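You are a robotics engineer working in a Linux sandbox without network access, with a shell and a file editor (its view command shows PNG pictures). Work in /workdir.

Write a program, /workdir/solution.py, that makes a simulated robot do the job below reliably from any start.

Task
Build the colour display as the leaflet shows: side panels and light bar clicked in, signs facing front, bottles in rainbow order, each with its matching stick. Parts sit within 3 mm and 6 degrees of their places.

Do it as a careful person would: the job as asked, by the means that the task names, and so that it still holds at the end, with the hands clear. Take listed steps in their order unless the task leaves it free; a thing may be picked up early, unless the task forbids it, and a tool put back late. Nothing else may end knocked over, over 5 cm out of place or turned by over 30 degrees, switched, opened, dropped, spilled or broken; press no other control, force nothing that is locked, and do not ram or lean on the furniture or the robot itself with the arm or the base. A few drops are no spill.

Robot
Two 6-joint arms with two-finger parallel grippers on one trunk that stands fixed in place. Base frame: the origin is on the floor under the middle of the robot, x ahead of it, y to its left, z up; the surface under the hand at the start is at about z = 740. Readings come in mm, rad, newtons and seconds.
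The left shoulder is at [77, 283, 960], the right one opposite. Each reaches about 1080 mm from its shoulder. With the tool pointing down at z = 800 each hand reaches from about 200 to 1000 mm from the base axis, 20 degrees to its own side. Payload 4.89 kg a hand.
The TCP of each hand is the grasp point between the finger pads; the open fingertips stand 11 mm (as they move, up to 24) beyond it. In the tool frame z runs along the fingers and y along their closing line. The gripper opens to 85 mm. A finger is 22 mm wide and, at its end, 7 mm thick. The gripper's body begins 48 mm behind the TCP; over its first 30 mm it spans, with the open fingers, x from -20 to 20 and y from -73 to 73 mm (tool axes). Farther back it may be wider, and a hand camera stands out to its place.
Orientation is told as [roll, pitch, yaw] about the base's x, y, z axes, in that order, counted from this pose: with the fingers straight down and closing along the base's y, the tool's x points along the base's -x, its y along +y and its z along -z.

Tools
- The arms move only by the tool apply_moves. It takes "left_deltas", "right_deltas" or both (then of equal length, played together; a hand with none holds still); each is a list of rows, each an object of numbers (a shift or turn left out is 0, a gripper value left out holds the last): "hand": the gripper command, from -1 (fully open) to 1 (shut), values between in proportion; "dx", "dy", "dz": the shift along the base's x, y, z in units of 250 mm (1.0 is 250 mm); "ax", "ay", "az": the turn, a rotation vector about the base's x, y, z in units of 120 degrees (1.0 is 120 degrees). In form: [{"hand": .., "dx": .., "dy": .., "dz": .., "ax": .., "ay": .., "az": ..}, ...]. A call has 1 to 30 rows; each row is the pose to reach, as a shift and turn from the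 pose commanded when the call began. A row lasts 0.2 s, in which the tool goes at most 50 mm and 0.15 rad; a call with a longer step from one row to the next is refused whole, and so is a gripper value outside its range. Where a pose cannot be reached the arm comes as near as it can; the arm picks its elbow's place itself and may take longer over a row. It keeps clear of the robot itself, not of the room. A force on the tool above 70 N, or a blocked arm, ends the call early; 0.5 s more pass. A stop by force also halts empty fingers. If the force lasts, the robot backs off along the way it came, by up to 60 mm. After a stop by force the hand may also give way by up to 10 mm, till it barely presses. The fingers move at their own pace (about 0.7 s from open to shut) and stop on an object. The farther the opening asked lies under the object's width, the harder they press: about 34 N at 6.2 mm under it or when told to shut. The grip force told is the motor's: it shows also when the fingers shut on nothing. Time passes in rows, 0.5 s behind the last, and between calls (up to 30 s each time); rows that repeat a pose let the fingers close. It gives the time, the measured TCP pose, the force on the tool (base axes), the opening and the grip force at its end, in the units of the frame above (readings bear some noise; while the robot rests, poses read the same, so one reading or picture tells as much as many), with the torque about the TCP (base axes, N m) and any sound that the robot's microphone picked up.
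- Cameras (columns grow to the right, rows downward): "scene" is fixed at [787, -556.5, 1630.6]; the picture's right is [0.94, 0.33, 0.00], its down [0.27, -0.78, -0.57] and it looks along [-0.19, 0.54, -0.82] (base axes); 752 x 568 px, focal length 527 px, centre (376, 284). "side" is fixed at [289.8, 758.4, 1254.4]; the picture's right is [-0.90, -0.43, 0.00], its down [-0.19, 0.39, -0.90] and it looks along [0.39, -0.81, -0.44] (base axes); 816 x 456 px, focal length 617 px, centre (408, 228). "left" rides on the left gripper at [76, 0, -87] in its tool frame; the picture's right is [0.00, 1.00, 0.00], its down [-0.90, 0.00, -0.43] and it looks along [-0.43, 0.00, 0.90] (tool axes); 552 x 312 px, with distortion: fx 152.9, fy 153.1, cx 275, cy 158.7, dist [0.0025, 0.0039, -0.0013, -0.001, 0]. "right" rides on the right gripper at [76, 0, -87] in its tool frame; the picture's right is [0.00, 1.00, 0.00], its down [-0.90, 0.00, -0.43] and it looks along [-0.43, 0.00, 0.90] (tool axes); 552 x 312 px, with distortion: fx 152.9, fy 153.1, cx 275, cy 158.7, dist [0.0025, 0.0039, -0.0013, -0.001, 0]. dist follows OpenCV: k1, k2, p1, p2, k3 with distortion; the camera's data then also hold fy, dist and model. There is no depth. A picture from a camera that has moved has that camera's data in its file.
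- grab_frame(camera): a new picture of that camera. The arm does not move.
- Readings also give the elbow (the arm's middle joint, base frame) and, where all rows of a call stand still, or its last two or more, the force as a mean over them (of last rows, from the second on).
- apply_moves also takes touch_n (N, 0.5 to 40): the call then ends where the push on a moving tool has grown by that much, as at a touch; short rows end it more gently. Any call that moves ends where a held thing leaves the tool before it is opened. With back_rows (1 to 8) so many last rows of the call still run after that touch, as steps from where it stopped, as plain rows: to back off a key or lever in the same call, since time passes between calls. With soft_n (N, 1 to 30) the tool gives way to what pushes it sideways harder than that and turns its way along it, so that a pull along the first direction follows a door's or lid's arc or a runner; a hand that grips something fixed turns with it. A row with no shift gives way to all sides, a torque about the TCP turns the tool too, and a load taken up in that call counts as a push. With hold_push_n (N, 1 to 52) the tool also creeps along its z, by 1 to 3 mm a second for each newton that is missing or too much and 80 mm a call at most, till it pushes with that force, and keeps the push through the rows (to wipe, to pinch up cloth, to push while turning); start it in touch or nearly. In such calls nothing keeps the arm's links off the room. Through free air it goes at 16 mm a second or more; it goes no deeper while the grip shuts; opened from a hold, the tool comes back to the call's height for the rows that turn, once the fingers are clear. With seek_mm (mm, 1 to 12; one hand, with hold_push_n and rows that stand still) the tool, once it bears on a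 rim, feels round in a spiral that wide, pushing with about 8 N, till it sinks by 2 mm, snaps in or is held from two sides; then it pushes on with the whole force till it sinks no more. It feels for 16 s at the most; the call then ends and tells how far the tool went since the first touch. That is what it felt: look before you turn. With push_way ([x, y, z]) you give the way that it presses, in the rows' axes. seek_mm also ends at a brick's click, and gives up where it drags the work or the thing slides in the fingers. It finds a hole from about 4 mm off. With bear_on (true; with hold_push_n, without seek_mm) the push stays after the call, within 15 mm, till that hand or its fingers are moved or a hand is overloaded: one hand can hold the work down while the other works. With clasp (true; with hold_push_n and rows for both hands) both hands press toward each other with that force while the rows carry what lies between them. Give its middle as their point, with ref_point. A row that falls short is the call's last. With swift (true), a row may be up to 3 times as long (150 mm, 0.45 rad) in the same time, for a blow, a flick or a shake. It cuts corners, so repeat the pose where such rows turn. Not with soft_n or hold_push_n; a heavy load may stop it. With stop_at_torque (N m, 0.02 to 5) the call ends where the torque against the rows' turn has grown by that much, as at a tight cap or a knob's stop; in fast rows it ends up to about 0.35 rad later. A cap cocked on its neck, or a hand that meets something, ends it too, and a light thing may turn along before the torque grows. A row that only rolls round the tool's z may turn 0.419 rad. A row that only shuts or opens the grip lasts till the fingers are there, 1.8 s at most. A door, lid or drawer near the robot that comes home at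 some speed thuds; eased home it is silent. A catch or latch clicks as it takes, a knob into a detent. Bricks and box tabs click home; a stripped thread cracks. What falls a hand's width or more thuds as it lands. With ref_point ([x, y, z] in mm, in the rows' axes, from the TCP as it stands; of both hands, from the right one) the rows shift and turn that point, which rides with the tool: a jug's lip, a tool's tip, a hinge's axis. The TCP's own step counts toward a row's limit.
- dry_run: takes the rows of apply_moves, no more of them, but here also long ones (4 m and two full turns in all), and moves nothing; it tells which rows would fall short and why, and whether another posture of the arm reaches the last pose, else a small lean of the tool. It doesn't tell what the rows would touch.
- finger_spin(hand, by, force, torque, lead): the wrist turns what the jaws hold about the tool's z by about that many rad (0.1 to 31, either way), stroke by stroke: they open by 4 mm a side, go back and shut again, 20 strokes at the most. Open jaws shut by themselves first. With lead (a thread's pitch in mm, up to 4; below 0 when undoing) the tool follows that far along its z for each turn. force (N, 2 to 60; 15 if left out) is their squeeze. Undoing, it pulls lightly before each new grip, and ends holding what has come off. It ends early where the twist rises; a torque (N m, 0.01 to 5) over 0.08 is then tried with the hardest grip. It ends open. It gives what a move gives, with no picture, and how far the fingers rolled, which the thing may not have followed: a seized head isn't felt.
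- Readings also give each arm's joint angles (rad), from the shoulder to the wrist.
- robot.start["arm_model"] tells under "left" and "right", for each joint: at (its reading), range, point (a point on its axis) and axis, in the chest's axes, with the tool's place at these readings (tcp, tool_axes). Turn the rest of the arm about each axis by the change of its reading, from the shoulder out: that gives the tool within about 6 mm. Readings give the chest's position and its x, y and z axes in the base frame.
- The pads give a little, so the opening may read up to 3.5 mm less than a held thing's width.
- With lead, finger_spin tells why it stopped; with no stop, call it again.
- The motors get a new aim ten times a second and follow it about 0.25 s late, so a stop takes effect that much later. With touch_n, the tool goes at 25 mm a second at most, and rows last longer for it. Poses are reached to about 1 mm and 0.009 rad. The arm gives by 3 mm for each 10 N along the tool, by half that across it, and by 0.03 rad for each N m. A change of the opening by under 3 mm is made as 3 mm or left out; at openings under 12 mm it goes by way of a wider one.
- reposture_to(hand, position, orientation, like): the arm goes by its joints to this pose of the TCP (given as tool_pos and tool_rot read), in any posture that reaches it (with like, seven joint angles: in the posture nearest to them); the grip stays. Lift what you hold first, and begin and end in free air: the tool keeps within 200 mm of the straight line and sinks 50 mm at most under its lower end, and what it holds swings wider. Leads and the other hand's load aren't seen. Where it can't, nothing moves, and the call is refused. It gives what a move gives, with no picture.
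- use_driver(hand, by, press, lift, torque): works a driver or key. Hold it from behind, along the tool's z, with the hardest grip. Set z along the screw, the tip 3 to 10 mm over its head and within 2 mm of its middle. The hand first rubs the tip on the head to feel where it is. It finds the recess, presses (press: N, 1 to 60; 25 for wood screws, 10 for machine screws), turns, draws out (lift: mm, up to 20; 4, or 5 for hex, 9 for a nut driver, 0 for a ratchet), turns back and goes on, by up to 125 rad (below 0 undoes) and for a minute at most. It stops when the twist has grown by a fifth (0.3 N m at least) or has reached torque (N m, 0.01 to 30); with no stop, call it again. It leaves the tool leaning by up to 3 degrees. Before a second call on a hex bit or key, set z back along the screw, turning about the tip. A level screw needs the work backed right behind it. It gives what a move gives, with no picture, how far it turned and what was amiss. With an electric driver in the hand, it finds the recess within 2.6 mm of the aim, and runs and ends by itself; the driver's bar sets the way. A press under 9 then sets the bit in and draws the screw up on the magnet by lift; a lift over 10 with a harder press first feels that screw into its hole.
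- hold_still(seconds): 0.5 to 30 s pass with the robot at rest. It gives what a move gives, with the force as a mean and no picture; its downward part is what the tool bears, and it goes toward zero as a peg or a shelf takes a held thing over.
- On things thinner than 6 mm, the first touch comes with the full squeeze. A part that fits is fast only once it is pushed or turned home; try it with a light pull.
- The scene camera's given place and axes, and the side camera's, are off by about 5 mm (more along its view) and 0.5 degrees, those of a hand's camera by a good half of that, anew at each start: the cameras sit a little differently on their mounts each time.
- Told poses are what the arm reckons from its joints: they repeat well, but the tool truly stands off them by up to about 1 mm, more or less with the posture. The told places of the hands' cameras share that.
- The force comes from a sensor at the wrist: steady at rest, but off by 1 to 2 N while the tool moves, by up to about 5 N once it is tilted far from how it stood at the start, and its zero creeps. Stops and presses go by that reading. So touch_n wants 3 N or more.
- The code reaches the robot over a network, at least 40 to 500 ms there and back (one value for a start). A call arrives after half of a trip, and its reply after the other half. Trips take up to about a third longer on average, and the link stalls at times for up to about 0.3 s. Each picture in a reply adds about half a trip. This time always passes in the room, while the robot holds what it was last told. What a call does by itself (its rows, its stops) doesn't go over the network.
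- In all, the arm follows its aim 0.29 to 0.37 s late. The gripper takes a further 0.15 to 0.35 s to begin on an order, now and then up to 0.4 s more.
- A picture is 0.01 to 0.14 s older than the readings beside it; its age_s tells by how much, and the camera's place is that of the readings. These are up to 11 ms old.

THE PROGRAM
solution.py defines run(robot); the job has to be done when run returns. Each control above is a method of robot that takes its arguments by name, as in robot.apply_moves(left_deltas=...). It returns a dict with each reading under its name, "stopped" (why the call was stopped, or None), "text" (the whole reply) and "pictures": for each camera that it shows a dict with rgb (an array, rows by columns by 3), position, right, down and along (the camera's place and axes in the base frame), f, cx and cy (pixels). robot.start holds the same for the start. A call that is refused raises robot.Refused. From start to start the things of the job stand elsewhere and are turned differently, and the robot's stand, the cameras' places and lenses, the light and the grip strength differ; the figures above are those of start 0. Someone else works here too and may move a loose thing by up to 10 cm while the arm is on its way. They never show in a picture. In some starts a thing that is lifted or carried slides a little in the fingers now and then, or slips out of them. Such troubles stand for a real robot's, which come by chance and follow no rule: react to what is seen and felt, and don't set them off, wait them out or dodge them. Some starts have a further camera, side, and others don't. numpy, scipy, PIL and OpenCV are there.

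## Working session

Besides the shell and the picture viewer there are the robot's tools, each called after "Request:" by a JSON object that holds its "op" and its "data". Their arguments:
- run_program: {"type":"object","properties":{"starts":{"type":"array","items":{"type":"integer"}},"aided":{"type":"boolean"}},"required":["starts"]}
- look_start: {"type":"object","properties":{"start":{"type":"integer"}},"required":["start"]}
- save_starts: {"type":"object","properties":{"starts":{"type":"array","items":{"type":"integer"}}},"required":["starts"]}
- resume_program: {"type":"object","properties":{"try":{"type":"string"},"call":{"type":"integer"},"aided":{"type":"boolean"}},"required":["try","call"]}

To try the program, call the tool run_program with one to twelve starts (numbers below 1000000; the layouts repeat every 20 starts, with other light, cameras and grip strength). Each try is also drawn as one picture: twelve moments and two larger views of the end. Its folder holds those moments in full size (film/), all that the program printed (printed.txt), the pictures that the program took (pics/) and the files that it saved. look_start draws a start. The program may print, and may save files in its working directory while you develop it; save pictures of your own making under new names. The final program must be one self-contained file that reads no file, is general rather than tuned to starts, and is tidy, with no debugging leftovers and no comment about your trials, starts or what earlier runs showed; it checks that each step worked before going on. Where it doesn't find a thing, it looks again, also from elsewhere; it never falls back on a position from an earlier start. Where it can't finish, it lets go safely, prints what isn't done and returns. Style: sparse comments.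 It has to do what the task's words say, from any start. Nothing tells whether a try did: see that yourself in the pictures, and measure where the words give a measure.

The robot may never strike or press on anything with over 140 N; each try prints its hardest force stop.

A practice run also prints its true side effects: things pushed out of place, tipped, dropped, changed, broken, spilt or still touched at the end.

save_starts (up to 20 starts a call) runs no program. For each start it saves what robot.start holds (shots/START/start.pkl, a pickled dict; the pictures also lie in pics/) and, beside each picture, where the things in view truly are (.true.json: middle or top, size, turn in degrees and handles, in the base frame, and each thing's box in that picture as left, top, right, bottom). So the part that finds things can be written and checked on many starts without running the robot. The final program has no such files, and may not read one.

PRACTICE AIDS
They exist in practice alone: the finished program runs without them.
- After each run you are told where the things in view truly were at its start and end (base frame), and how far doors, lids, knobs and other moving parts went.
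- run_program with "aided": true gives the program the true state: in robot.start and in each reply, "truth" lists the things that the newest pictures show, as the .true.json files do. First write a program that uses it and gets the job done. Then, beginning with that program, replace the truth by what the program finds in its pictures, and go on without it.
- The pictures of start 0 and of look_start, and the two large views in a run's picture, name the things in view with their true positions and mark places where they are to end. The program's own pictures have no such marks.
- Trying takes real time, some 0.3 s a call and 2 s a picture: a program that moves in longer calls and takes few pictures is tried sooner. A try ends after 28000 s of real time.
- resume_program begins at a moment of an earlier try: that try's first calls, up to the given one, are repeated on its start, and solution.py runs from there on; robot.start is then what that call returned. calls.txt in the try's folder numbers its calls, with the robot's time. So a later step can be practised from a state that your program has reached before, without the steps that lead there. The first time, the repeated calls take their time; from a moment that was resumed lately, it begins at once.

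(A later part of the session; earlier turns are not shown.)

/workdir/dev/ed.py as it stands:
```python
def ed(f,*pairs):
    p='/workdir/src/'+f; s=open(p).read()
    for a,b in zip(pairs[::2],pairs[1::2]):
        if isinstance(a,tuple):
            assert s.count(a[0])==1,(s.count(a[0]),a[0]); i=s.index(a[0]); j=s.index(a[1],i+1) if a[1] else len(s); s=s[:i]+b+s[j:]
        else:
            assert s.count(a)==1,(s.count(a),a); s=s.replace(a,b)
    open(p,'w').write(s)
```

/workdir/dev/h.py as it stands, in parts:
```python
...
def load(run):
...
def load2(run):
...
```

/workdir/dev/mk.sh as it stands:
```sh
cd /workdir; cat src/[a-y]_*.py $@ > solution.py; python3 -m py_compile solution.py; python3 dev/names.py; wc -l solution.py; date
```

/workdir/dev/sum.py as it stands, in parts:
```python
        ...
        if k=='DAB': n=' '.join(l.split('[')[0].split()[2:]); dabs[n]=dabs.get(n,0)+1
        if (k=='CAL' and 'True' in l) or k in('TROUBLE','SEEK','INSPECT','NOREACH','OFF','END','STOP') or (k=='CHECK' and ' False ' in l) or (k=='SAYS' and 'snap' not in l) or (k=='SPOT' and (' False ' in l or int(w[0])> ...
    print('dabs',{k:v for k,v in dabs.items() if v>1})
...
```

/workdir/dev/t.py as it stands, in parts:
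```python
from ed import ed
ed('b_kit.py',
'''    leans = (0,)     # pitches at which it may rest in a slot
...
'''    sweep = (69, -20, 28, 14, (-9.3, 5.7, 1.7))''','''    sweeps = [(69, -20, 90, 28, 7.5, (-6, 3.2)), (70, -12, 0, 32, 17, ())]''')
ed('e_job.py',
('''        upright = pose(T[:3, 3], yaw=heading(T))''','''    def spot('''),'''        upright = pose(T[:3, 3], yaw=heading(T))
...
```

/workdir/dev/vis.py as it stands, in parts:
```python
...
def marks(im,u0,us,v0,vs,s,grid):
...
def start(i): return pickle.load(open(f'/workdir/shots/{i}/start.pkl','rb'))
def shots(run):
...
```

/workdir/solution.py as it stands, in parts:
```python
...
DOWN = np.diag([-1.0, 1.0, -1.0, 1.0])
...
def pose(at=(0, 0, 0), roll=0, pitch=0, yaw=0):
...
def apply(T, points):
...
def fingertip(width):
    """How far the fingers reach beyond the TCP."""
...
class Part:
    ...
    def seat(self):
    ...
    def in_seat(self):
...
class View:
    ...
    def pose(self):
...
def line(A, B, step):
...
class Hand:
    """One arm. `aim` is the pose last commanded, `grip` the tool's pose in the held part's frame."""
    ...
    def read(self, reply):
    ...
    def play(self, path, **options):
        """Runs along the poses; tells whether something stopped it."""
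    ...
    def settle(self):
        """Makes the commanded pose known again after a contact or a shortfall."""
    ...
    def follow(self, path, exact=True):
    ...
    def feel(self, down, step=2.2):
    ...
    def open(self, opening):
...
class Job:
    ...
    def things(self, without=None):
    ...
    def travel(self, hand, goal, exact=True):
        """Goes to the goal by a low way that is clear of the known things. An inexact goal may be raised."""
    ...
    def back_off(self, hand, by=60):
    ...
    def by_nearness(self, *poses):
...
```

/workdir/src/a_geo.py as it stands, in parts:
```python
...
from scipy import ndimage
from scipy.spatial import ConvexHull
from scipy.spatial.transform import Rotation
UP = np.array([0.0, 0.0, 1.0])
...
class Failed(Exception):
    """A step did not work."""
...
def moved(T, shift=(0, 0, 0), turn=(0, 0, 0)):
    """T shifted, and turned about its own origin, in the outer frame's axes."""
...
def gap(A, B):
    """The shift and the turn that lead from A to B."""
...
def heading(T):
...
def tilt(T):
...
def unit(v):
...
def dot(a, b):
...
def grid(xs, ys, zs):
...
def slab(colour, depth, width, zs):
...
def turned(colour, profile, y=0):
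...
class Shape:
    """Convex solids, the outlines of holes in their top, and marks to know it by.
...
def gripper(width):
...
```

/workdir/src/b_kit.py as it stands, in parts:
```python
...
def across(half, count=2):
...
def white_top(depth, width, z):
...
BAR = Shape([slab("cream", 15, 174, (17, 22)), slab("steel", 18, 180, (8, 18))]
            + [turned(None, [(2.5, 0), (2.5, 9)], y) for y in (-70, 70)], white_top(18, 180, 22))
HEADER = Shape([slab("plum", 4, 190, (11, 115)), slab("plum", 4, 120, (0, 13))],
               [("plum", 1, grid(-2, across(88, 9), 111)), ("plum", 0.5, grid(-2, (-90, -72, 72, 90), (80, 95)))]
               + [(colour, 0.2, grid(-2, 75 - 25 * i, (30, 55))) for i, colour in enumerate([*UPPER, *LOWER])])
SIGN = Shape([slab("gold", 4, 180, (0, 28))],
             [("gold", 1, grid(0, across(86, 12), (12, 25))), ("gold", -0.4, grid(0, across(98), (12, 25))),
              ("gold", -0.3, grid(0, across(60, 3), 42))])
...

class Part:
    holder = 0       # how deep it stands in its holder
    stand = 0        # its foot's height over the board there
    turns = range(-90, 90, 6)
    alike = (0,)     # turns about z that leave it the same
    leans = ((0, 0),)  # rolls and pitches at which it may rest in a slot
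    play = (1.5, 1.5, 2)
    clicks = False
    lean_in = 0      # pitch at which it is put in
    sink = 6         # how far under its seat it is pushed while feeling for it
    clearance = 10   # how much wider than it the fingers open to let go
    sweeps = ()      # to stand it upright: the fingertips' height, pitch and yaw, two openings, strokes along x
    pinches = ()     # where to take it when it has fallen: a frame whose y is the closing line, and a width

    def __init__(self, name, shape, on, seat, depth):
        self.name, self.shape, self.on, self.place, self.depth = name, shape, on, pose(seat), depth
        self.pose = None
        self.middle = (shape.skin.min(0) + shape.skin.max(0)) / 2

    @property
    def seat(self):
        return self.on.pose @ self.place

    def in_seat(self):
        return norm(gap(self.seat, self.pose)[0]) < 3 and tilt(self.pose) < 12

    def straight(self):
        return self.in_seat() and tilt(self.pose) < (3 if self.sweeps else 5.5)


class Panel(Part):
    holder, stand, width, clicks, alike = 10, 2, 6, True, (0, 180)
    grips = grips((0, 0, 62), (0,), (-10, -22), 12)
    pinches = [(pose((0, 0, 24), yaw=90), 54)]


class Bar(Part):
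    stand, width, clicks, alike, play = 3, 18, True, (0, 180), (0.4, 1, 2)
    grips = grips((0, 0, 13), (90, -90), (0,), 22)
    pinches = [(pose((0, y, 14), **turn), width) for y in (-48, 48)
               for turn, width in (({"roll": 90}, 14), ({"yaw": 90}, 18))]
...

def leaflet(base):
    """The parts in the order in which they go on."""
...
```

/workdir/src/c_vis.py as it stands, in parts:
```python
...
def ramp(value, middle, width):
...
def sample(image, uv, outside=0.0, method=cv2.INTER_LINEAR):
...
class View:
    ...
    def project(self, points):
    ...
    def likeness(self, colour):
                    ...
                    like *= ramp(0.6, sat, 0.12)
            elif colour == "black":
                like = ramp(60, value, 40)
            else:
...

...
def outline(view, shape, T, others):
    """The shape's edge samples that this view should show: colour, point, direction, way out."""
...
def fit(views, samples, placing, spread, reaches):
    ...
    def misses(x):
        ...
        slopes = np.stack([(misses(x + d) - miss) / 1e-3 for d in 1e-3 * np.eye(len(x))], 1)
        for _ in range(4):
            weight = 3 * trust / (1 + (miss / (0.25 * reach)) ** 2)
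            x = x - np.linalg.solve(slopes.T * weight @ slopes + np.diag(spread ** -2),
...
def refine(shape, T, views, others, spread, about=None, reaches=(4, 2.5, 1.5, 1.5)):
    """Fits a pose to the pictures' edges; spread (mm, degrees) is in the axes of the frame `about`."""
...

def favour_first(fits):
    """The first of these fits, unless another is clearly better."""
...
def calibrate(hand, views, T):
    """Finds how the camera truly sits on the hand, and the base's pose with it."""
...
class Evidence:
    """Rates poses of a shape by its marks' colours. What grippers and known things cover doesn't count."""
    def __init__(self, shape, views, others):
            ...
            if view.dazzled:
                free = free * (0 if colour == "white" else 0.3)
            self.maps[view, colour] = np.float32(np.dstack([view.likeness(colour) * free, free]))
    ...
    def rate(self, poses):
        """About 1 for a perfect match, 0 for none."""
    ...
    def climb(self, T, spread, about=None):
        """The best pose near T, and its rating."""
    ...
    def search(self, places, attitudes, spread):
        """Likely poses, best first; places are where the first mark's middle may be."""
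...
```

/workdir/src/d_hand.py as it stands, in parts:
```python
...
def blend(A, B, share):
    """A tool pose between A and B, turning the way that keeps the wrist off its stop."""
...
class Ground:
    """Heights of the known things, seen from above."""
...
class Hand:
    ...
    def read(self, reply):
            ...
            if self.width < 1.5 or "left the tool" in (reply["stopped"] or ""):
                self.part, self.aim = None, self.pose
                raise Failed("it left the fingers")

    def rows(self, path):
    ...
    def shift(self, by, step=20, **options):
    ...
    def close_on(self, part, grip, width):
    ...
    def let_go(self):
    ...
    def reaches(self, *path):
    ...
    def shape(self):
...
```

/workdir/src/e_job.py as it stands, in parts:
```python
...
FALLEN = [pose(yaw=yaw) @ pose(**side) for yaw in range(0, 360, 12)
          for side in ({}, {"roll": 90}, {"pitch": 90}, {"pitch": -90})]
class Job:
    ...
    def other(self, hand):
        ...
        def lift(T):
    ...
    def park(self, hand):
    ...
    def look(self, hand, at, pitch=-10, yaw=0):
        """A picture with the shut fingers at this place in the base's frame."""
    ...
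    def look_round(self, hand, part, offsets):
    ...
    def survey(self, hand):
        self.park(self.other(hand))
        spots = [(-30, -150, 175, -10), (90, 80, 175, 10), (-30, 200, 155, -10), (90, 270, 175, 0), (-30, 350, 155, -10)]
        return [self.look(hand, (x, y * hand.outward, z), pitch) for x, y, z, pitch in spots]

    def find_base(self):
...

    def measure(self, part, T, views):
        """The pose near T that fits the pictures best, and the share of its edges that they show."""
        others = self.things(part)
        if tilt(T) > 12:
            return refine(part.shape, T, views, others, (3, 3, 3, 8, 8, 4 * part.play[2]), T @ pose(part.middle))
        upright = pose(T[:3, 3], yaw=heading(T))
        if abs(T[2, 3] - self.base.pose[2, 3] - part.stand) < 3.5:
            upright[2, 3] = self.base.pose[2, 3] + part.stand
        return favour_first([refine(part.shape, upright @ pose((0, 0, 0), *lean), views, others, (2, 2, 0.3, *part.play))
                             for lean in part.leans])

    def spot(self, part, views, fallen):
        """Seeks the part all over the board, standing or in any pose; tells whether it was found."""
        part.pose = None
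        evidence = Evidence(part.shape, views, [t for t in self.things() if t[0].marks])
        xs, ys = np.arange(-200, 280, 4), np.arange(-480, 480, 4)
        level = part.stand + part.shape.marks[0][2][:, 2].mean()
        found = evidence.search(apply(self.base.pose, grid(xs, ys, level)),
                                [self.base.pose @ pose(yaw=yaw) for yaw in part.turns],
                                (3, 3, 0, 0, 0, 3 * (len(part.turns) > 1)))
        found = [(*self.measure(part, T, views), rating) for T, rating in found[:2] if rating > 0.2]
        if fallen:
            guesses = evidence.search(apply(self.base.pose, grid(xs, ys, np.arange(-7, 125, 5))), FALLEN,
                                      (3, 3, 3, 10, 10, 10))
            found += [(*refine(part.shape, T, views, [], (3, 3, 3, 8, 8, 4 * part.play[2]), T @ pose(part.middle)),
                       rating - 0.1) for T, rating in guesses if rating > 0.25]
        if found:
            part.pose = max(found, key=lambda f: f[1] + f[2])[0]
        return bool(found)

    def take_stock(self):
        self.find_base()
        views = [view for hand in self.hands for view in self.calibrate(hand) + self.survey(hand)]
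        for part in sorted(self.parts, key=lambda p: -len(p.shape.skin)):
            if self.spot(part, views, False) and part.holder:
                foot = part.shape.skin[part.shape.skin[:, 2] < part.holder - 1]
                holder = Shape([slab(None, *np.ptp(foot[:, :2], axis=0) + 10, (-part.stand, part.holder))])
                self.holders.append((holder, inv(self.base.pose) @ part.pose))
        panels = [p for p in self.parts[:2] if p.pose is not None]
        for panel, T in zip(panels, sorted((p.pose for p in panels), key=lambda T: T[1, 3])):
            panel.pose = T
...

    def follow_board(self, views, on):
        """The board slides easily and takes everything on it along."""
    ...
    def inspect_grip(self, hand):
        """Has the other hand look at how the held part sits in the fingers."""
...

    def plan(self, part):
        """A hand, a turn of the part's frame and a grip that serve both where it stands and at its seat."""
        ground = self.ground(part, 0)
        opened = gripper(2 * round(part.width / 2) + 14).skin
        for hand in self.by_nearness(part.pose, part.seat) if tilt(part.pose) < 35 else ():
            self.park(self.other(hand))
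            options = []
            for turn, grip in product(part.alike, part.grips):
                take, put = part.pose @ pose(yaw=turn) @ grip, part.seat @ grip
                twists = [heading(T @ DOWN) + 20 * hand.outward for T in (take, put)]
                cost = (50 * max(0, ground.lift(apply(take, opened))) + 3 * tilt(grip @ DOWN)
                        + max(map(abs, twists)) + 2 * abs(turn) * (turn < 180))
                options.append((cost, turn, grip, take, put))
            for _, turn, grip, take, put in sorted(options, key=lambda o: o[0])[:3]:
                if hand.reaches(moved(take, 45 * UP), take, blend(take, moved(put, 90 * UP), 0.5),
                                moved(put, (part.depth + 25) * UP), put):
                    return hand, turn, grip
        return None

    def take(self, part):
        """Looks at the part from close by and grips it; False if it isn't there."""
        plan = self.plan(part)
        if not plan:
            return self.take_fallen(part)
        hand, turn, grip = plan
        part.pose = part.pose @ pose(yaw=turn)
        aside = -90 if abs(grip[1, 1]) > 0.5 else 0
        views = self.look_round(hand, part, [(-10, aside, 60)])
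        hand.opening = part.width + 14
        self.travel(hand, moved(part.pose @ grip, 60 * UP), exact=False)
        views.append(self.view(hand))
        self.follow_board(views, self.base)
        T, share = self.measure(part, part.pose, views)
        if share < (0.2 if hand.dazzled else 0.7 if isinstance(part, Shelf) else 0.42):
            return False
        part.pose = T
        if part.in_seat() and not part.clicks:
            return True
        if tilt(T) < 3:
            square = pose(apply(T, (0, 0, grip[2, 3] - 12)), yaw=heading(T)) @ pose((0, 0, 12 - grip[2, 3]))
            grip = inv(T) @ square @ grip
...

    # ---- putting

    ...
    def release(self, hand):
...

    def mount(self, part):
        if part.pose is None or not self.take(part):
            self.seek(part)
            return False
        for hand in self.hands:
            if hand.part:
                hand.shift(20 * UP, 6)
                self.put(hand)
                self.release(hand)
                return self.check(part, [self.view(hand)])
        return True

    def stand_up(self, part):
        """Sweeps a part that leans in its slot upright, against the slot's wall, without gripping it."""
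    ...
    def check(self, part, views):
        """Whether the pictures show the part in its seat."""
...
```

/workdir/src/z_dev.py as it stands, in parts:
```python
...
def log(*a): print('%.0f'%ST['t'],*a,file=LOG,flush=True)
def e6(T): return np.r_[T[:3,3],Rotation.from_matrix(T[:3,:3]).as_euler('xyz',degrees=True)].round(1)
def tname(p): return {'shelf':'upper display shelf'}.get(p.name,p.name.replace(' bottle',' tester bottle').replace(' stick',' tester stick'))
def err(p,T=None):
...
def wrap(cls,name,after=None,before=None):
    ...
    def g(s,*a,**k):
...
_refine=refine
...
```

View /workdir/v/a.png

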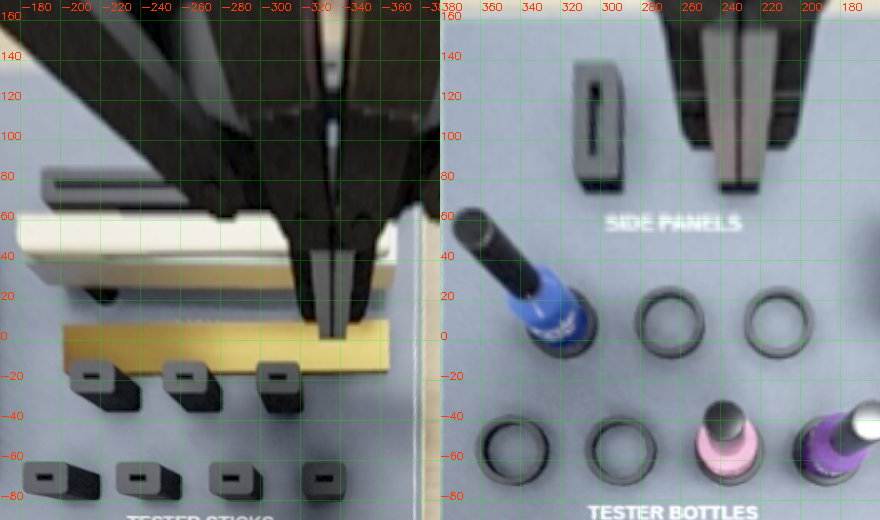

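```bash
cd /workdir && cat > dev/res.py <<'E'
"""usage: res.py RUN TIME BODYFILE -> builds solution.py that restores the job at the first picture at/after TIME and runs body(job)"""
import sys,pickle,base64,subprocess,re
run,t,body=sys.argv[1],float(sys.argv[2]),sys.argv[3]
S=pickle.load(open(f'/workdir/runs/{run}/shots.pkl','rb'))
i=[k for k,p in enumerate(S) if p['t']>=t][0]; p=S[i]
calls=[l.split() for l in open(f'/workdir/runs/{run}/calls.txt') if 'grab_frame' in l]
print('shot',i,'t',p['t'],'call',calls[i-2])
st=dict(poses={k:None if T is None else T.tolist() for k,T in p['poses'].items()},first={k:None if T is None else T.tolist() for k,T in S[22]['poses'].items()},mounts={k:(m.tolist(),b.tolist()) for k,(m,b) in p['mounts'].items()},truth=p['truth'])
open('/tmp/z_res.py','w').write('''
SAVED=%r
def build(s):
    ST['job']=s; ST['truth']={t['name']:t for t in SAVED['truth']}
    for q in [s.base]+s.parts: q.pose=None if SAVED['poses'][q.name] is None else np.array(SAVED['poses'][q.name]); q.found=True
    for q in s.parts:
        if isinstance(q.holder,Shape): s.holders.append((q.holder,inv(SAVED['first']['base'])@np.array(SAVED['first'][q.name])))
        if q.pose is not None and q.in_seat(): s.done.add(q)
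    for h in s.hands:
        h.mount,h.balance=map(np.array,SAVED['mounts'][h.side]); h.opening=h.width; h.settle()
    body(s,{q.name:q for q in s.parts})
Job.build=build
_hi=Hand.__init__
def hi(s,robot,side):
    robot.start.setdefault('arm_model',{'left':{'point':[[77,283,960]]},'right':{'point':[[77,-283,960]]}})
    if side+'_tool_pos' not in robot.start: robot.start.update(robot.hold_still(seconds=0.5))
    _hi(s,robot,side)
Hand.__init__=hi
'''%st+open(body).read())
subprocess.run(['bash','dev/mk.sh','src/z_dev.py','/tmp/z_res.py'])
E
cat > /tmp/body.py <<'E'
def body(s,P):
    part=P['red stick']; hand=s.by_nearness(part.seat)[0]; log('HAND',hand.side)
    def obs(tag):
        v=[s.view(hand)]
        fits=[_refine(part.shape,part.seat@pose((0,0,5),*l)@pose((0,0,-5)),v,s.things(part),(.4,.4,.3,.7,2,.2),reaches=(2,1.5)) for l in part.leans[:3]]
        T=max(fits,key=lambda f:f[1])[0]
        log('OBS',tag,'tips',apply(inv(part.seat)@hand.pose,(0,0,fingertip(hand.width))).round(1),'w',hand.width,'F',hand.F,'lean',e6(inv(part.seat)@T)[3:5],ST['truth'][tname(part)]['tilt'],ST['truth'][tname(part)]['centre'])
    for height,pitch,narrow,strokes in ((69,-20,7.5,(-6,3.2)),(69,-20,7.5,(-3,-6,-2,1,3.2)),(69,-20,7.5,(-8,2)),(69,-20,12,(-10,4.5))):
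        def at(x,rise=0): return part.seat@pose((x,0,height+rise),pitch=pitch)@pose(yaw=-90*hand.outward)@DOWN@pose((0,0,-fingertip(narrow)))
        hand.opening=28; s.travel(hand,at(.5,32)); obs('above')
        hand.follow([at(.5,20)]*2); hand.feel(20,4); obs('down')
        hand.open(narrow); obs('narrow')
        for x in strokes: hand.play(line(hand.aim,at(x),1)+[at(x)],touch_n=4); obs(x)
        hand.open(narrow+10); obs('open'); s.back_off(hand,29); obs('up')
E
python3 dev/res.py 017_start1 451 /tmp/body.py
```

```text
LONG 816 121
LONG 858 121
1367 solution.py
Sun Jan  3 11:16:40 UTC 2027
shot 67 t 453.2 call ['258', '453.2', 's', 'grab_frame']
```

Request:
{"op": "resume_program", "data": {"try": "017_start1", "call": 258, "aided": true}}

```text
start 1: the program ran to its end; ended at 522 s after 72 calls; force stops 0; side effects: none; picture: runs/018_start1/film.png
truly, at the start (base frame, mm): upper display shelf middle [829.0, -50.0, 756.0], turned -90.0 degrees; header sign middle [845.0, -328.0, 809.0], turned -90.0 degrees; red tester bottle middle [707.0, 160.0, 784.0], turned -115.0 degrees; orange tester bottle middle [642.0, 240.0, 784.0], turned -78.0 degrees; yellow tester bottle middle [707.0, 215.0, 784.0], turned -91.0 degrees; red tester stick middle [630.0, -383.0, 788.0], turned -90.0 degrees; orange tester stick middle [680.0, -314.0, 788.0], turned -90.0 degrees; yellow tester stick middle [630.0, -245.0, 788.0], turned -90.0 degrees; green tester bottle middle [642.0, 295.0, 784.0], turned -104.0 degrees; blue tester bottle middle [707.0, 270.0, 784.0], turned -67.0 degrees; purple tester bottle middle [642.0, 135.0, 784.0], turned -80.0 degrees; pink tester bottle middle [642.0, 185.0, 784.0], turned -93.0 degrees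; green tester stick middle [630.0, -337.0, 788.0], turned -90.0 degrees; blue tester stick middle [680.0, -268.0, 788.0], turned -90.0 degrees; purple tester stick middle [680.0, -360.0, 788.0], turned -90.0 degrees; pink tester stick middle [630.0, -291.0, 788.0], turned -90.0 degrees
truly, at the end (base frame, mm): upper display shelf middle [737.0, -50.0, 830.0], turned -90.0 degrees; header sign middle [756.0, -50.0, 885.0], turned -90.0 degrees; red tester bottle middle [728.0, 32.0, 863.0], turned -114.0 degrees; orange tester bottle middle [727.0, -38.0, 863.0], turned -78.0 degrees; yellow tester bottle middle [728.0, -109.0, 863.0], turned -91.0 degrees; red tester stick middle [732.0, -1.0, 867.0], turned -90.0 degrees; orange tester stick middle [732.0, -71.0, 867.0], turned -90.0 degrees; yellow tester stick middle [732.0, -141.0, 867.0], turned -90.0 degrees; green tester bottle middle [642.0, 295.0, 784.0], turned -104.0 degrees; blue tester bottle middle [707.0, 270.0, 784.0], turned -67.0 degrees; purple tester bottle middle [642.0, 135.0, 784.0], turned -80.0 degrees; pink tester bottle middle [642.0, 185.0, 784.0], turned -93.0 degrees; green tester stick middle [631.0, -337.0, 788.0], turned -90.0 degrees; blue tester stick middle [681.0, -268.0, 788.0], turned -90.0 degrees; purple tester stick middle [681.0, -360.0, 788.0], turned -90.0 degrees; pink tester stick middle [631.0, -291.0, 788.0], turned -90.0 degrees
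Not done: red stick, orange stick, yellow stick, green bottle, blue bottle, purple bottle, pink bottle, green stick, blue stick, purple stick, pink stick, front sign
```

```bash
cd /workdir; grep -E "OBS|HAND|SAYS" runs/018*/log.txt | sed -E 's/ +/ /g' | cut -c1-150
```

```text
453 SAYS left taken
453 SAYS right taken
455 HAND right
457 OBS above tips [ 0.3 -0.3 101.8] w 28.0 F [ 1.6 -2.3 -1.2] lean [0.2 6.5] 6 [732.0, -1.0, 867.0]
460 OBS down tips [ 0.1 -0. 69.5] w 28.0 F [ 1.6 -2. -0.8] lean [0.2 7. ] 6 [732.0, -1.0, 867.0]
462 OBS narrow tips [ 0.3 -0. 69.2] w 7.6 F [ 1.8 -1.9 -0.9] lean [ 0. -5.7] 2 [727.0, -1.0, 868.0]
464 OBS -6 tips [-6. 0.2 68.9] w 7.6 F [ 1.4 -1.6 -2.2] lean [0.1 7.5] 6 [725.0, -1.0, 868.0]
467 OBS 3.2 tips [ 2.8 -0.6 68.6] w 7.6 F [ 1.5 -1.2 -1.4] lean [ 0. -4.1] 0 [729.0, -1.0, 868.0]
468 OBS open tips [ 2.8 -0.6 68.7] w 17.6 F [ 1.3 -1.1 -1.3] lean [0.2 0.5] 0 [729.0, -1.0, 868.0]
470 OBS up tips [ 3. -0.2 101.4] w 17.6 F [ 1.4 -1.6 -2. ] lean [-0.1 -0.7] 0 [729.0, -1.0, 868.0]
473 OBS above tips [ 0.1 0.4 101.7] w 27.6 F [ 1.6 -1.8 -2.4] lean [ 0. -0.3] 0 [729.0, -1.0, 868.0]
476 OBS down tips [ 0.4 0.1 69.5] w 27.6 F [ 1. -1.6 -1.3] lean [ 0.1 -0.2] 0 [729.0, -1.0, 868.0]
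477 OBS narrow tips [ 0.4 0.4 69. ] w 7.6 F [ 0.9 -1.9 -1.5] lean [-0. 0.8] 0 [729.0, -1.0, 868.0]
479 OBS -3 tips [-3. -0. 69.1] w 7.6 F [ 1.9 -1.7 -2.4] lean [-0.1 -5.5] 5 [725.0, -1.0, 868.0]
481 OBS -6 tips [-5.9 0.4 69.2] w 7.6 F [ 1.4 -1.9 -1.9] lean [ 0. -6.1] 6 [725.0, -1.0, 868.0]
483 OBS -2 tips [-1.8 0.3 69.4] w 7.6 F [ 0.9 -1.8 -2.1] lean [-0.1 -6. ] 4 [726.0, -1.0, 868.0]
484 OBS 1 tips [ 1. -0.1 69.1] w 7.6 F [ 1.3 -2.1 -2.2] lean [ 0. -4.4] 2 [728.0, -1.0, 868.0]
486 OBS 3.2 tips [ 2.8 0. 69.2] w 7.6 F [ 0.9 -1.8 -1.8] lean [ 0. -4.1] 1 [729.0, -1.0, 868.0]
487 OBS open tips [ 2.8 0. 69.3] w 17.6 F [ 1. -2. -1.9] lean [0.2 0.4] 1 [729.0, -1.0, 868.0]
489 OBS up tips [ 2.9 -0. 101.1] w 17.6 F [ 1.1 -1.9 -2.5] lean [-0.3 -0.4] 1 [729.0, -1.0, 868.0]
491 OBS above tips [ 0.3 0.4 101.7] w 27.6 F [ 1.7 -1.9 -1.6] lean [-0.2 -0.5] 1 [729.0, -1.0, 868.0]
494 OBS down tips [-0.3 0. 69. ] w 27.6 F [ 1.5 -1.5 -1.8] lean [ 0.2 -0.1] 1 [729.0, -1.0, 868.0]
496 OBS narrow tips [-0.1 0.1 68.7] w 7.2 F [ 1.2 -1.6 -1.5] lean [ 0. -5.8] 2 [727.0, -1.0, 868.0]
498 OBS -8 tips [-7.7 -0.2 69. ] w 7.2 F [ 2.8 -1.7 -1.9] lean [-0.1 -6. ] 6 [725.0, -2.0, 868.0]
502 OBS 2 tips [ 1.7 -0.3 69.2] w 7.2 F [ 1. -2.5 -1.5] lean [0.1 0.5] 0 [729.0, -1.0, 868.0]
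503 OBS open tips [ 1.6 -0.3 69.2] w 17.2 F [ 1.2 -2.2 -1.6] lean [0. 0.3] 0 [729.0, -1.0, 868.0]
505 OBS up tips [ 1.9 -0.3 101.1] w 17.2 F [ 1.5 -1.9 -2. ] lean [-0.2 -0.2] 0 [729.0, -1.0, 868.0]
507 OBS above tips [ 0.1 0.4 101.8] w 28.0 F [ 1.5 -2. -1.2] lean [-0.1 -0.8] 0 [729.0, -1.0, 868.0]
510 OBS down tips [-0.3 0. 69.2] w 28.0 F [ 1.2 -1.8 -1.4] lean [ 0.4 -0.1] 0 [729.0, -1.0, 868.0]
511 OBS narrow tips [ 0.8 -0.4 68.7] w 12.0 F [ 1.2 -2. -1.7] lean [ 0.1 -4.9] 0 [729.0, -1.0, 868.0]
514 OBS -10 tips [-9.5 0.4 68.9] w 12.0 F [ 2. -2.5 -1.4] lean [-0. -6.9] 6 [725.0, -1.0, 867.0]
519 OBS 4.5 tips [ 4.4 -0.3 68.7] w 12.0 F [ 1.1 -1.8 -1.8] lean [-0. 6.1] 6 [732.0, -1.0, 867.0]
520 OBS open tips [ 4.3 -0.3 69. ] w 22.0 F [ 0.8 -1.5 -2. ] lean [-0.1 6.1] 6 [732.0, -1.0, 867.0]
522 OBS up tips [ 4.2 -0.4 100.6] w 22.0 F [ 1.3 -1.6 -2.4] lean [-0.2 6.4] 6 [732.0, -1.0, 867.0]
```

```bash
cd /workdir && python3 - <<'E'
import sys; sys.path.insert(0,'dev')
from ed import ed
ed('b_kit.py',
'''for y in (-70, 70)], white_top(18, 180, 22))''','''for y in (-70, 70)],
            [("cream", 1, grid(across(4, 3), across(83, 9), 21)), ("cream", -0.4, grid(across(4), across(102), 21)),
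             ("cream", -0.4, grid(across(21), across(70, 4), 21)), ("cream", -0.3, grid(0, across(70, 4), (3, 35)))])''',
('class Part:','def leaflet'),'''class Part:
    holder = None    # what it stands in on the board
    stand = 0        # its foot's height over the board there
    turns = range(-90, 90, 6)
    alike = (0,)     # turns about z that leave it the same
    leans = ((0, 0),)  # rolls and pitches at which it may rest in a slot
    play = (1.5, 1.5, 2)
    clicks = False
    lean_in = 0      # pitch at which it is put in
    sink = 6         # how far under its seat it is pushed while feeling for it
    clearance = 10   # how much wider than it the fingers open to let go
    sweeps = ()      # to stand it upright: the fingertips' height, pitch and yaw, two openings, strokes along x
    pinches = ()     # where to take it when it has fallen: a frame whose y is the closing line, and a width

    def __init__(self, name, shape, on, seat, depth):
        self.name, self.shape, self.on, self.place, self.depth = name, shape, on, pose(seat), depth
        self.pose, self.found, self.misses = None, False, []
        self.middle = (shape.skin.min(0) + shape.skin.max(0)) / 2

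    @property
    def seat(self):
        return self.on.pose @ self.place

    def in_seat(self):
        return norm(gap(self.seat, self.pose)[0]) < 3 and tilt(self.pose) < 12

    def straight(self):
        return self.in_seat() and tilt(self.pose) < (4.5 if self.sweeps else 5.5)

    def flips(self, T):
        """The pose, and the same with the part's ends swapped."""
        return [T @ pose(self.middle, roll=roll) @ pose(-self.middle) for roll in (0, 180)]


class Panel(Part):
    holder = Shape([slab(None, 56, 22, (-2, 10))])
    stand, width, clicks, alike = 2, 6, True, (0, 180)
    grips = grips((0, 0, 62), (0,), (-10, -22), 12)
    pinches = [(pose((0, 0, z), yaw=90), 54) for z in (12, 18, 24, 30)]


class Bar(Part):
    holder = Shape([turned(None, [(7, -3), (7, 5)], y) for y in (-70, 70)])
    stand, width, clicks, alike, play = 3, 18, True, (0, 180), (0.4, 1, 2)
    grips = grips((0, 0, 13), (90, -90), (0,), 22)
    pinches = [(pose((0, side * y, 15), **turn), width) for y in range(45, 85, 6) for side in (-1, 1)
               for turn, width in (({"roll": 90}, 14), ({"yaw": 90}, 18))]


class Shelf(Part):
    width, turns, play = 56, range(0, 360, 6), (0.1, 0.1, 2)
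    grips = grips((0, 0, 7), (90, -90), (0,), 15.3)


class Header(Part):
    holder = Shape([slab(None, 18, 136, (-2, 11))])
    stand, width, turns, play = 2, 4, range(0, 360, 8), (0.3, 2, 1.5)
    leans = ((0, 0), (0, -6.5), (0, 6.5))
    grips = grips((0, 0, 103), (90, -90), (0,), 12)
    sweeps = [(107, 0, 90, 40, 40, (-18, 18, 0))]


class Sign(Part):
    holder = Shape([slab(None, 18, 194, (-2, 9))])
    stand, width, play, lean_in, sink, clearance = 1.5, 4, (0.3, 1.5, 1.5), -6, -3, 4
    grips = grips((0, 0, 24), (90, -90), (0,), 21.5)
    pinches = [(pose((0, side * y, 14), roll=90), 28) for y in range(42, 88, 3) for side in (-1, 1)]


class Bottle(Part):
    holder = Shape([turned(None, [(17, 0), (17, 6)])])
    width, turns, play = 15, (0,), (0.3, 0.3, 0)
    alike = (0, 30, -30, 60, -60, 90, -90)
    grips = grips((0, 0, 57), (0,), (-10, -22), 12)
    pinches = [(pose((0, 0, z), yaw=yaw), 26) for z in (10, 16) for yaw in range(0, 180, 10)]


class Stick(Part):
    holder = Shape([slab(None, 16, 22, (0, 16))])
    width, turns, clearance = 14, (0,), 7
    leans = ((0, 0), (0, -6), (0, 6), (-6, 0), (6, 0))
    grips = grips((1.5, 0, 66), (0,), (-10, -22), 12)
    sweeps = [(69, -20, 90, 28, 6.5, (-5, 2.3)), (70, -12, 0, 32, 17, ())]
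    pinches = [(pose((0, 0, z)), 8) for z in (10, 16, 22, 28)]


''')
ed('c_vis.py',
'''            elif colour == "black":
''','''            elif colour == "cream":
                like = ramp(20, abs(hue - 54), 10) * ramp(0.08, abs(sat - 0.13), 0.04) * ramp(value, 160, 40)
            elif colour == "black":
''',
'''(0 if colour == "white" else 0.3)''','''(0 if colour in ("white", "cream") else 0.3)''',
'''def favour_first''','''def lettering(T, views):
    """How much darker the front sign shows where its text would be than below that."""
    ratios = []
    for view in views:
        if dot(unit(T[:3, 3] - view.pose[:3, 3]), T[:3, 0]) > 0.3:
            text, blank = (sample(view.rgb[..., 0], view.project(apply(T, grid(-2, across(60, 120), zs))))
                           .reshape(12, -1).mean(1) + 1 for zs in ((16, 18, 20), (8, 10, 12)))
            ratios += list(text / blank)
    return 1 - np.median(ratios or 1)


def favour_first''')
E
cat > /tmp/a.py <<'E'
import sys; sys.path.insert(0,'dev')
from h import *
V=load2('017_start5'); v=V[124]; T=V[125].poses['front sign']
T=refine(SIGN,T,[V[124],V[125]],[],(2,2,.5,.3,1.5,1.5))[0]
print([(z,int(sample(v.rgb[...,0],v.project(apply(T,grid(-2,across(60,120),z)))).mean())) for z in range(6,30,1)])
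print(lettering(T,[v]),lettering(T,[V[i] for i in range(17,22)]))
T=V[133].poses['front sign']; p=PARTS['front sign']
print([lettering(F@pose(yaw=y),[V[131],V[132],V[133]]) for F in p.flips(T) for y in (0,180)])
V=load2('017_start6'); n=max(V); T=V[n].poses['front sign']
for i in range(n-3,n+1): print([int(sample(V[i].rgb[...,0],V[i].project(apply(T,grid(-2,across(60,120),z)))).mean()) for z in range(6,30,2)],lettering(T,[V[i]]))
E
python3 /tmp/a.py
```

```text
[(6, 23), (7, 27), (8, 32), (9, 33), (10, 32), (11, 32), (12, 30), (13, 29), (14, 29), (15, 31), (16, 32), (17, 34), (18, 36), (19, 43), (20, 53), (21, 61), (22, 63), (23, 65), (24, 70), (25, 76), (26, 96), (27, 129), (28, 159), (29, 177)]
-0.2949214 -0.054544926
[np.float32(0.058127522), np.float64(0.0), np.float32(-0.061714888), np.float64(0.0)]
[192, 196, 201, 206, 214, 223, 230, 237, 245, 248, 250, 250] 0.0
[166, 151, 133, 115, 103, 100, 110, 129, 153, 174, 186, 192] 0.0
[126, 128, 130, 134, 140, 145, 149, 152, 155, 158, 161, 162] 0.0
[168, 159, 141, 116, 101, 98, 109, 130, 146, 152, 151, 145] 0.0
```

```bash
cd /workdir && python3 - <<'E'
import sys; sys.path.insert(0,'dev')
from ed import ed
ed('c_vis.py',('def lettering','def favour_first'),'''def read_sign(T, before, views):
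    """The front sign's true pose out of the four with the same outline. In toppling it keeps its ends' sides."""
    poses = [T @ pose((0, 0, 14), roll, pitch) @ pose((0, 0, -14)) for roll, pitch in product((0, 180), repeat=2)]
    poses = [T for T in poses if T[:3, 1] @ before[:3, 1] >= 0]
    if abs(T[2, 2]) > 0.7:
        return max(poses, key=lambda T: T[2, 2])
    face_up, face_down = sorted(poses, key=lambda T: T[2, 0])
    text, margin = (np.array([sample(v.rgb[..., 0], v.project(apply(face_up, grid(-2, across(60, 120), zs))))
                              for v in views]).reshape(-1, 40).mean(1) for zs in ((12, 13, 15, 16), (3, 5, 23, 25)))
    bright = margin >= np.median(margin)
    return face_up if np.median(text[bright] / (margin[bright] + 1)) < 0.85 else face_down


''')
ed('d_hand.py','''                self.part, self.aim = None, self.pose
''','''                self.part.found, self.part, self.aim = False, None, self.pose
''')
ed('e_job.py',
'''        spots = [(-30, -150, 175, -10), (90, 80, 175, 10), (-30, 200, 155, -10), (90, 270, 175, 0), (-30, 350, 155, -10)]
''','''        spots = [(-30, -150, 175, -10), (90, 80, 175, 10), (-30, 200, 155, -10), (90, 270, 175, 0),
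                 (-30, 350, 155, -10)]
''',
('    def measure','    def follow_board'),'''    def measure(self, part, T, views):
        """The pose near T that fits the pictures best, and the share of its edges that they show."""
        others = self.things(part)
        if tilt(T) > 12 or abs(T[2, 3] - self.base.pose[2, 3] - part.stand) > 3.5:
            return refine(part.shape, T, views, others, (3, 3, 3, 8, 8, 4 * part.play[2]), T @ pose(part.middle))
        upright = pose((*T[:2, 3], self.base.pose[2, 3] + part.stand), yaw=heading(T))
        starts = [upright @ pose((0, 0, 0), *lean) for lean in part.leans]
        return favour_first([refine(part.shape, T, views, others, (2, 2, 0.3, *part.play)) for T in starts])

    def spot(self, part, views, fallen, least=0):
        """Seeks the part all over the board, standing or in any pose; tells whether it was found."""
        evidence = Evidence(part.shape, views, [t for t in self.things(part) if t[0].marks])
        xs, ys = np.arange(-200, 280, 4), np.arange(-480, 480, 4)
        level = part.stand + part.shape.marks[0][2][:, 2].mean()
        guesses = evidence.search(apply(self.base.pose, grid(xs, ys, level)),
                                  [self.base.pose @ pose(yaw=yaw) for yaw in part.turns],
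                                  (3, 3, 0, 0, 0, 3 * (len(part.turns) > 1)))
        found = [(*self.measure(part, T, views), rating) for T, rating in guesses[:2] if rating > 0.2]
        if fallen:
            guesses = evidence.search(apply(self.base.pose, grid(xs, ys, np.arange(-7, 200, 5))), FALLEN,
                                      (3, 3, 3, 10, 10, 10))
            for T in [T for guess, rating in guesses if rating > 0.25 for T in part.flips(guess)]:
                T, share = self.measure(part, self.measure(part, T, views)[0], views)
                found.append((T, share, evidence.rate(T[None])[0] - 0.05))
        T, share, rating = max(found, key=lambda f: f[1] + f[2], default=(None, 0, 0))
        part.found = share + rating > least
        if part.found:
            before = self.base.pose if part.pose is None else part.pose
            part.pose = read_sign(T, before, views) if isinstance(part, Sign) else T
        return part.found

    def take_stock(self):
        self.find_base()
        views = [view for hand in self.hands for view in self.calibrate(hand) + self.survey(hand)]
        for part in sorted(self.parts, key=lambda p: -len(p.shape.skin)):
            if self.spot(part, views, False) and part.holder:
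                self.holders.append((part.holder, inv(self.base.pose) @ part.pose))
        panels = [p for p in self.parts[:2] if p.found]
        for panel, T in zip(panels, sorted((p.pose for p in panels), key=lambda T: T[1, 3])):
            panel.pose = T

    def seek(self, part):
        """Finds a part that isn't where it was: first round there, then everywhere."""
        views = []
        if part.pose is not None:
            hand = self.by_nearness(part.pose)[0]
            self.park(self.other(hand))
            x, y, _ = apply(inv(self.base.pose) @ part.pose, part.middle)
            views += [self.look(hand, (x + dx, y + dy, 130)) for dx, dy in ((-20, 90), (90, 0), (-20, -90))]
            self.follow_board(views, self.base)
            if self.spot(part, views, True, 1.1):
                return
        if not self.spot(part, views + [view for hand in self.hands for view in self.survey(hand)], True):
            raise Failed("it isn't to be seen")

''',
('    def plan(','    # ---- putting'),'''    def plan(self, part):
        """A hand, a turn of the part's frame and a grip that serve both where it stands and at its seat."""
        ground = self.ground(part, 0)
        opened = gripper(2 * round(part.width / 2) + 14).skin
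        for hand in self.by_nearness(part.pose, part.seat) if tilt(part.pose) < (40 if part.pinches else 65) else ():
            self.park(self.other(hand))
            options = []
            for turn, grip in product(part.alike, part.grips):
                take, put = part.pose @ pose(yaw=turn) @ grip, part.seat @ grip
                twists = [heading(T @ DOWN) + 20 * hand.outward for T in (take, put)]
                cost = (50 * max(0, ground.lift(apply(take, opened))) + 3 * tilt(grip @ DOWN)
                        + max(map(abs, twists)) + 2 * abs(turn) * (turn < 180))
                options.append((cost, turn, grip, take, put))
            for _, turn, grip, take, put in sorted(options, key=lambda o: o[0])[:3]:
                if hand.reaches(moved(take, 45 * UP), take, blend(take, moved(put, 90 * UP), 0.5),
                                moved(put, (part.depth + 25) * UP), put):
                    return hand, turn, grip
        return None

    def take(self, part):
        """Looks at the part from close by and grips it, unless it turns out to be in its seat."""
        plan = self.plan(part)
        if not plan:
            return self.take_fallen(part)
        hand, turn, grip = plan
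        part.pose = part.pose @ pose(yaw=turn)
        aside = -90 if abs(grip[1, 1]) > 0.5 else 0
        views = self.look_round(hand, part, [(-10, aside, 60)])
        hand.opening = part.width + 14
        self.travel(hand, part.pose @ moved(grip, 60 * UP), exact=False)
        views.append(self.view(hand))
        self.follow_board(views, self.base)
        T, share = self.measure(part, part.pose, views)
        if share < (0.2 if hand.dazzled else 0.7 if isinstance(part, Shelf) else 0.42):
            raise Failed("it isn't where it was")
        part.pose = T
        if part.in_seat() and not part.clicks:
            return None
        if tilt(T) < 3:
            square = pose(apply(T, (0, 0, grip[2, 3] - 12)), yaw=heading(T)) @ pose((0, 0, 12 - grip[2, 3]))
            grip = inv(T) @ square @ grip
        above = T @ moved(grip, 40 * UP)
        hand.follow(line(hand.aim, above, 20) + [above])
        if hand.shift(-40 * T[:3, 2], 5, touch_n=8):
            raise Failed("the fingers met something")
        hand.close_on(part, grip, part.width)
        hand.shift(20 * UP, 6)
        return hand

    def take_fallen(self, part):
        """Picks up a part that lies, and passes it to the other hand's proper grip."""
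        giver = self.by_nearness(part.pose)[0]
        taker = self.other(giver)
        self.park(taker)
        views = self.look_round(giver, part, [(0, 60, 50), (80, 0, 50), (0, -60, 50)])
        T, share = self.measure(part, part.pose, views)
        if share < 0.3:
            raise Failed("it isn't where it was")
        part.pose = T = read_sign(T, T, views) if isinstance(part, Sign) else T
        for tool, width, meeting, grip in self.ways_to_pinch(giver, part)[:20]:
            if (giver.reaches(moved(tool, 60 * UP), tool, meeting @ inv(T) @ tool)
                    and taker.reaches(meeting @ grip @ pose((0, 0, -250)))):
                break
        else:
            raise Failed("it lies where the fingers can't get at it")
        part.misses.append(tool)
        giver.opening = width + 8
        self.travel(giver, tool @ pose((0, 0, -35)))
        if giver.shift(39 * tool[:3, 2], 2.2, touch_n=4):
            giver.shift(-tool[:3, 2] * (0.4 + fingertip(width) - fingertip(width + 8)))
        giver.close_on(part, inv(T) @ giver.pose, width)
        self.back_off(giver, 30)
        self.travel(giver, meeting @ giver.grip)
        self.pass_over(giver, taker, grip)
        return taker

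    def ways_to_pinch(self, giver, part):
        """Best first: the tool's pose, the width there, where the hands then meet and the other hand's grip."""
        T, ways = part.pose, []
        floor = min(self.base.pose[2, 3], apply(T, part.shape.skin)[:, 2].min())
        grounds = [Ground(self.things(part), floor, margin) for margin in (0, 2.5, 5)]
        for (pinch, width), pitch, yaw in product(part.pinches, range(0, 360, 15), (0, 180)):
            tool = T @ pinch @ pose(pitch=pitch) @ pose((0, 0, 6 - fingertip(width)), yaw=yaw)
            if tilt(tool @ DOWN) > 50:
                continue
            lifts = np.maximum([g.lift(apply(tool, gripper(width + 8).skin[::3])) for g in grounds], 0)
            if lifts[0] > 9:
                continue
            tool = moved(tool, UP * lifts[0])
            cost = (tilt(tool @ DOWN) + 100 * abs(tool[2, 1]) + 0.2 * abs(heading(tool @ DOWN)) + lifts @ (12, 4, 2)
                    + 60 * sum(norm(gap(tool, miss)[0]) < 5 for miss in part.misses))
            ways.append((cost, tool, width))
        ways, ground = sorted(ways, key=lambda w: w[0])[:60], self.ground(part, 10)
        meetings = [(cost, tool, width, *self.meeting(giver, inv(T) @ tool, grip, ground), grip)
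                    for cost, tool, width in ways for grip in part.grips]
        return [(tool, width, meeting, grip)
                for _, tool, width, meeting, _, grip in sorted(meetings, key=lambda m: m[0] + m[4])]

    def meeting(self, giver, held, grip, ground):
        """A pose of the part in which both tools point down and at each other, and how awkward it is."""
        a, b = held[:3, 2], grip[:3, 2]
        sideways = np.array([0, -giver.outward, 0])
        T = np.eye(4)
        T[:3, :3] = Rotation.align_vectors([-UP, sideways], [unit(a + b), unit(a - b)])[0].as_matrix()
        T[:3, 3] = (self.base.pose[0, 3] - 90, 0, self.base.pose[2, 3] + 90) - apply(T, grip[:3, 3])
        hands = [apply(T @ g, gripper(20).skin[::40]) for g in (held, grip)]
        T[2, 3] += max(0, ground.lift(np.concatenate(hands)) + 30)
        room = cKDTree(hands[0]).query(hands[1])[0].min()
        twist = max(abs(heading(T @ g @ DOWN)) for g in (held, grip))
        return T, 20 * max(0, 15 - room) + 3 * max(0, twist - 120) + 60 * abs(a @ b) + tilt(grip @ DOWN)

    def pass_over(self, giver, taker, grip):
        part = giver.part
        taker.opening = part.width + 24
        self.travel(taker, part.pose @ grip @ pose((0, 0, -70)))
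        views = [self.view(taker), self.view(giver)]
        pads = giver.pose @ pose((0, 0, 20))
        T = Evidence(part.shape, views, []).climb(part.pose, (1.5, 0.3, 1.5, 2, 5, 1), pads)[0]
        T = favour_first([refine(part.shape, T, views, [], (2, 1, 2, 4, 6, 2), pads) for T in (part.pose, T)])[0]
        giver.grip = inv(T) @ giver.pose
        before = T @ grip @ pose((0, 0, -45))
        taker.follow(line(taker.aim, before, 20) + line(before, T @ grip, 10))
        taker.close_on(part, grip, part.width)
        giver.let_go()
        giver.open(giver.width + 6)
        giver.shift(-60 * giver.aim[:3, 2])
        self.park(giver)
        self.travel(taker, moved(part.seat @ grip, (part.depth + 30) * UP))
        self.inspect_grip(taker)

''',
('    def mount(','    def stand_up'),'''    def mount(self, part):
        if not part.found:
            self.seek(part)
        part.found = False
        hand = self.take(part)
        if hand:
            self.put(hand)
            self.release(hand)
        return not hand or self.check(part, [self.view(hand)])

''',
'''        for _ in range(4):
            height, pitch, yaw''','''        for bias in (0, -1, 1, 0):
            height, pitch, yaw''',
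'''                for x in strokes:
''','''                for x in np.add(strokes, bias):
''')
ed('a_geo.py','import ConvexHull','import ConvexHull, cKDTree')
E
cat > dev/z_drop.py <<'E'

# deliberate drops
DROP=dict(rng=None,used=set(),now=False)
_put=Job.put
def put(s,hand):
    if DROP['rng'] is None: DROP['rng']=np.random.default_rng(int(abs(s.base.pose[0,3])*1e4)%100000)
    p=hand.part; DROP['now']=p not in DROP['used'] and DROP['rng'].random()<CHANCE.get(type(p).__name__,0); DROP['used'].add(p)
    return _put(s,hand)
Job.put=put
_follow=Hand.follow
def follow(s,path,exact=True):
    if not(DROP['now'] and s.part): return _follow(s,path,exact)
    DROP['now']=False; k=int(DROP['rng'].integers(0,min(len(path)-2,24))); path=path[:k+4]; rows=s.rows(path)
    for r in rows[s.side+'_deltas'][k:]: r['hand']=1-(s.width+5)/42.5
    p=s.part; s.part=None; r=s.robot.apply_moves(**rows); s.aim=path[-1]; s.opening=s.width+5; s.read(r); p.pose=s.pose@inv(s.grip); log('DROP',p.name,rel(p))
    raise Failed('dropped')
Hand.follow=follow
wrap(Job,'ways_to_pinch',lambda r,s,g,p:log('  WAYS',g.side,rel(p),err(p),len(r),*([e6(r[0][0]@DOWN),e6(r[0][2]@inv(p.pose)@r[0][0]@DOWN),e6(r[0][2]@r[0][3]@DOWN)] if r else [])))
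E
sed -i "s/'TROUBLE','SEEK'/'TROUBLE','DROP','WAYS'/" dev/sum.py
cat > /tmp/a.py <<'E'
import sys; sys.path.insert(0,'dev')
from h import *
class J(Job):
    def __init__(s,V,i):
        s.base=PARTS['base']; s.parts=[p for p in PARTS.values() if p is not s.base]; s.holders=[]
        for n,T in V[i].poses.items(): PARTS[n].pose=T
        for p in s.parts:
            if p.holder and V[22].poses[p.name] is not None: s.holders.append((p.holder,inv(V[22].poses['base'])@V[22].poses[p.name]))
for r in ['017_start5','017_start1','017_start12','017_start6','015_start0','015_start2','015_start9','015_start13','014_start3','014_start4']:
    V=load2(r); j=J(V,22); p=PARTS['light bar']; p.pose=None; j.holders=[]
    for q in j.parts:
        if len(q.shape.skin)<len(p.shape.skin): q.pose=None
    vs=[V[i] for i in range(2,22)]
    print(r,j.spot(p,vs,False),e6(inv(j.base.pose)@p.pose) if p.found else 0,Evidence(p.shape,vs,j.things(p)).rate(p.pose[None]) if p.found else 0)
V=load2('017_start5'); j=J(V,128); p=PARTS['front sign']; PARTS['light bar'].pose=V[22].poses['light bar']; t=time.time()
print(j.spot(p,[V[128],V[129],V[130]],True,1.1),e6(inv(j.base.pose)@p.pose),time.time()-t)
class G: outward=-1
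t=time.time(); W=j.ways_to_pinch(G,p); print(len(W),time.time()-t)
for w in W[:6]: print(e6(inv(j.base.pose)@w[0]@DOWN),e6(w[2]@inv(p.pose)@w[0]@DOWN),e6(w[2]@w[3]@DOWN))
E
sed -n 3,8p /tmp/a.py >> dev/h.py; python3 /tmp/a.py
```

```text
017_start5 True [  42.85 -278.45    3.45    0.25   -1.38    0.18] [0.71]
017_start1 True [  42.96 -277.95    3.6     0.25   -0.41   -0.06] [0.71]
017_start12 True [  43.05 -278.01    3.5     0.22   -1.16    0.07] [0.7]
017_start6 True [  42.82 -278.06    2.81    0.17   -1.43    0.13] [0.64]
015_start0 True [  42.93 -277.71    2.96    0.24   -1.15    0.15] [0.71]
015_start2 True [  42.76 -278.05    3.02    0.36   -0.23    0.35] [0.57]
015_start9 True [  42.99 -277.87    2.74    0.21   -1.23    0.19] [0.72]
015_start13 True [  43.02 -278.09    2.98    0.1    -1.69    0.14] [0.72]
014_start3 True [  41.98 -277.89    2.78    0.07   -0.33    0.17] [0.59]
014_start4 True [  43.07 -278.24    3.29    0.26   -2.47    0.17] [0.56]
True [  22.05 -276.95    1.65    0.38  -84.52    0.05] 1.3215157985687256
0 0.39936089515686035
```

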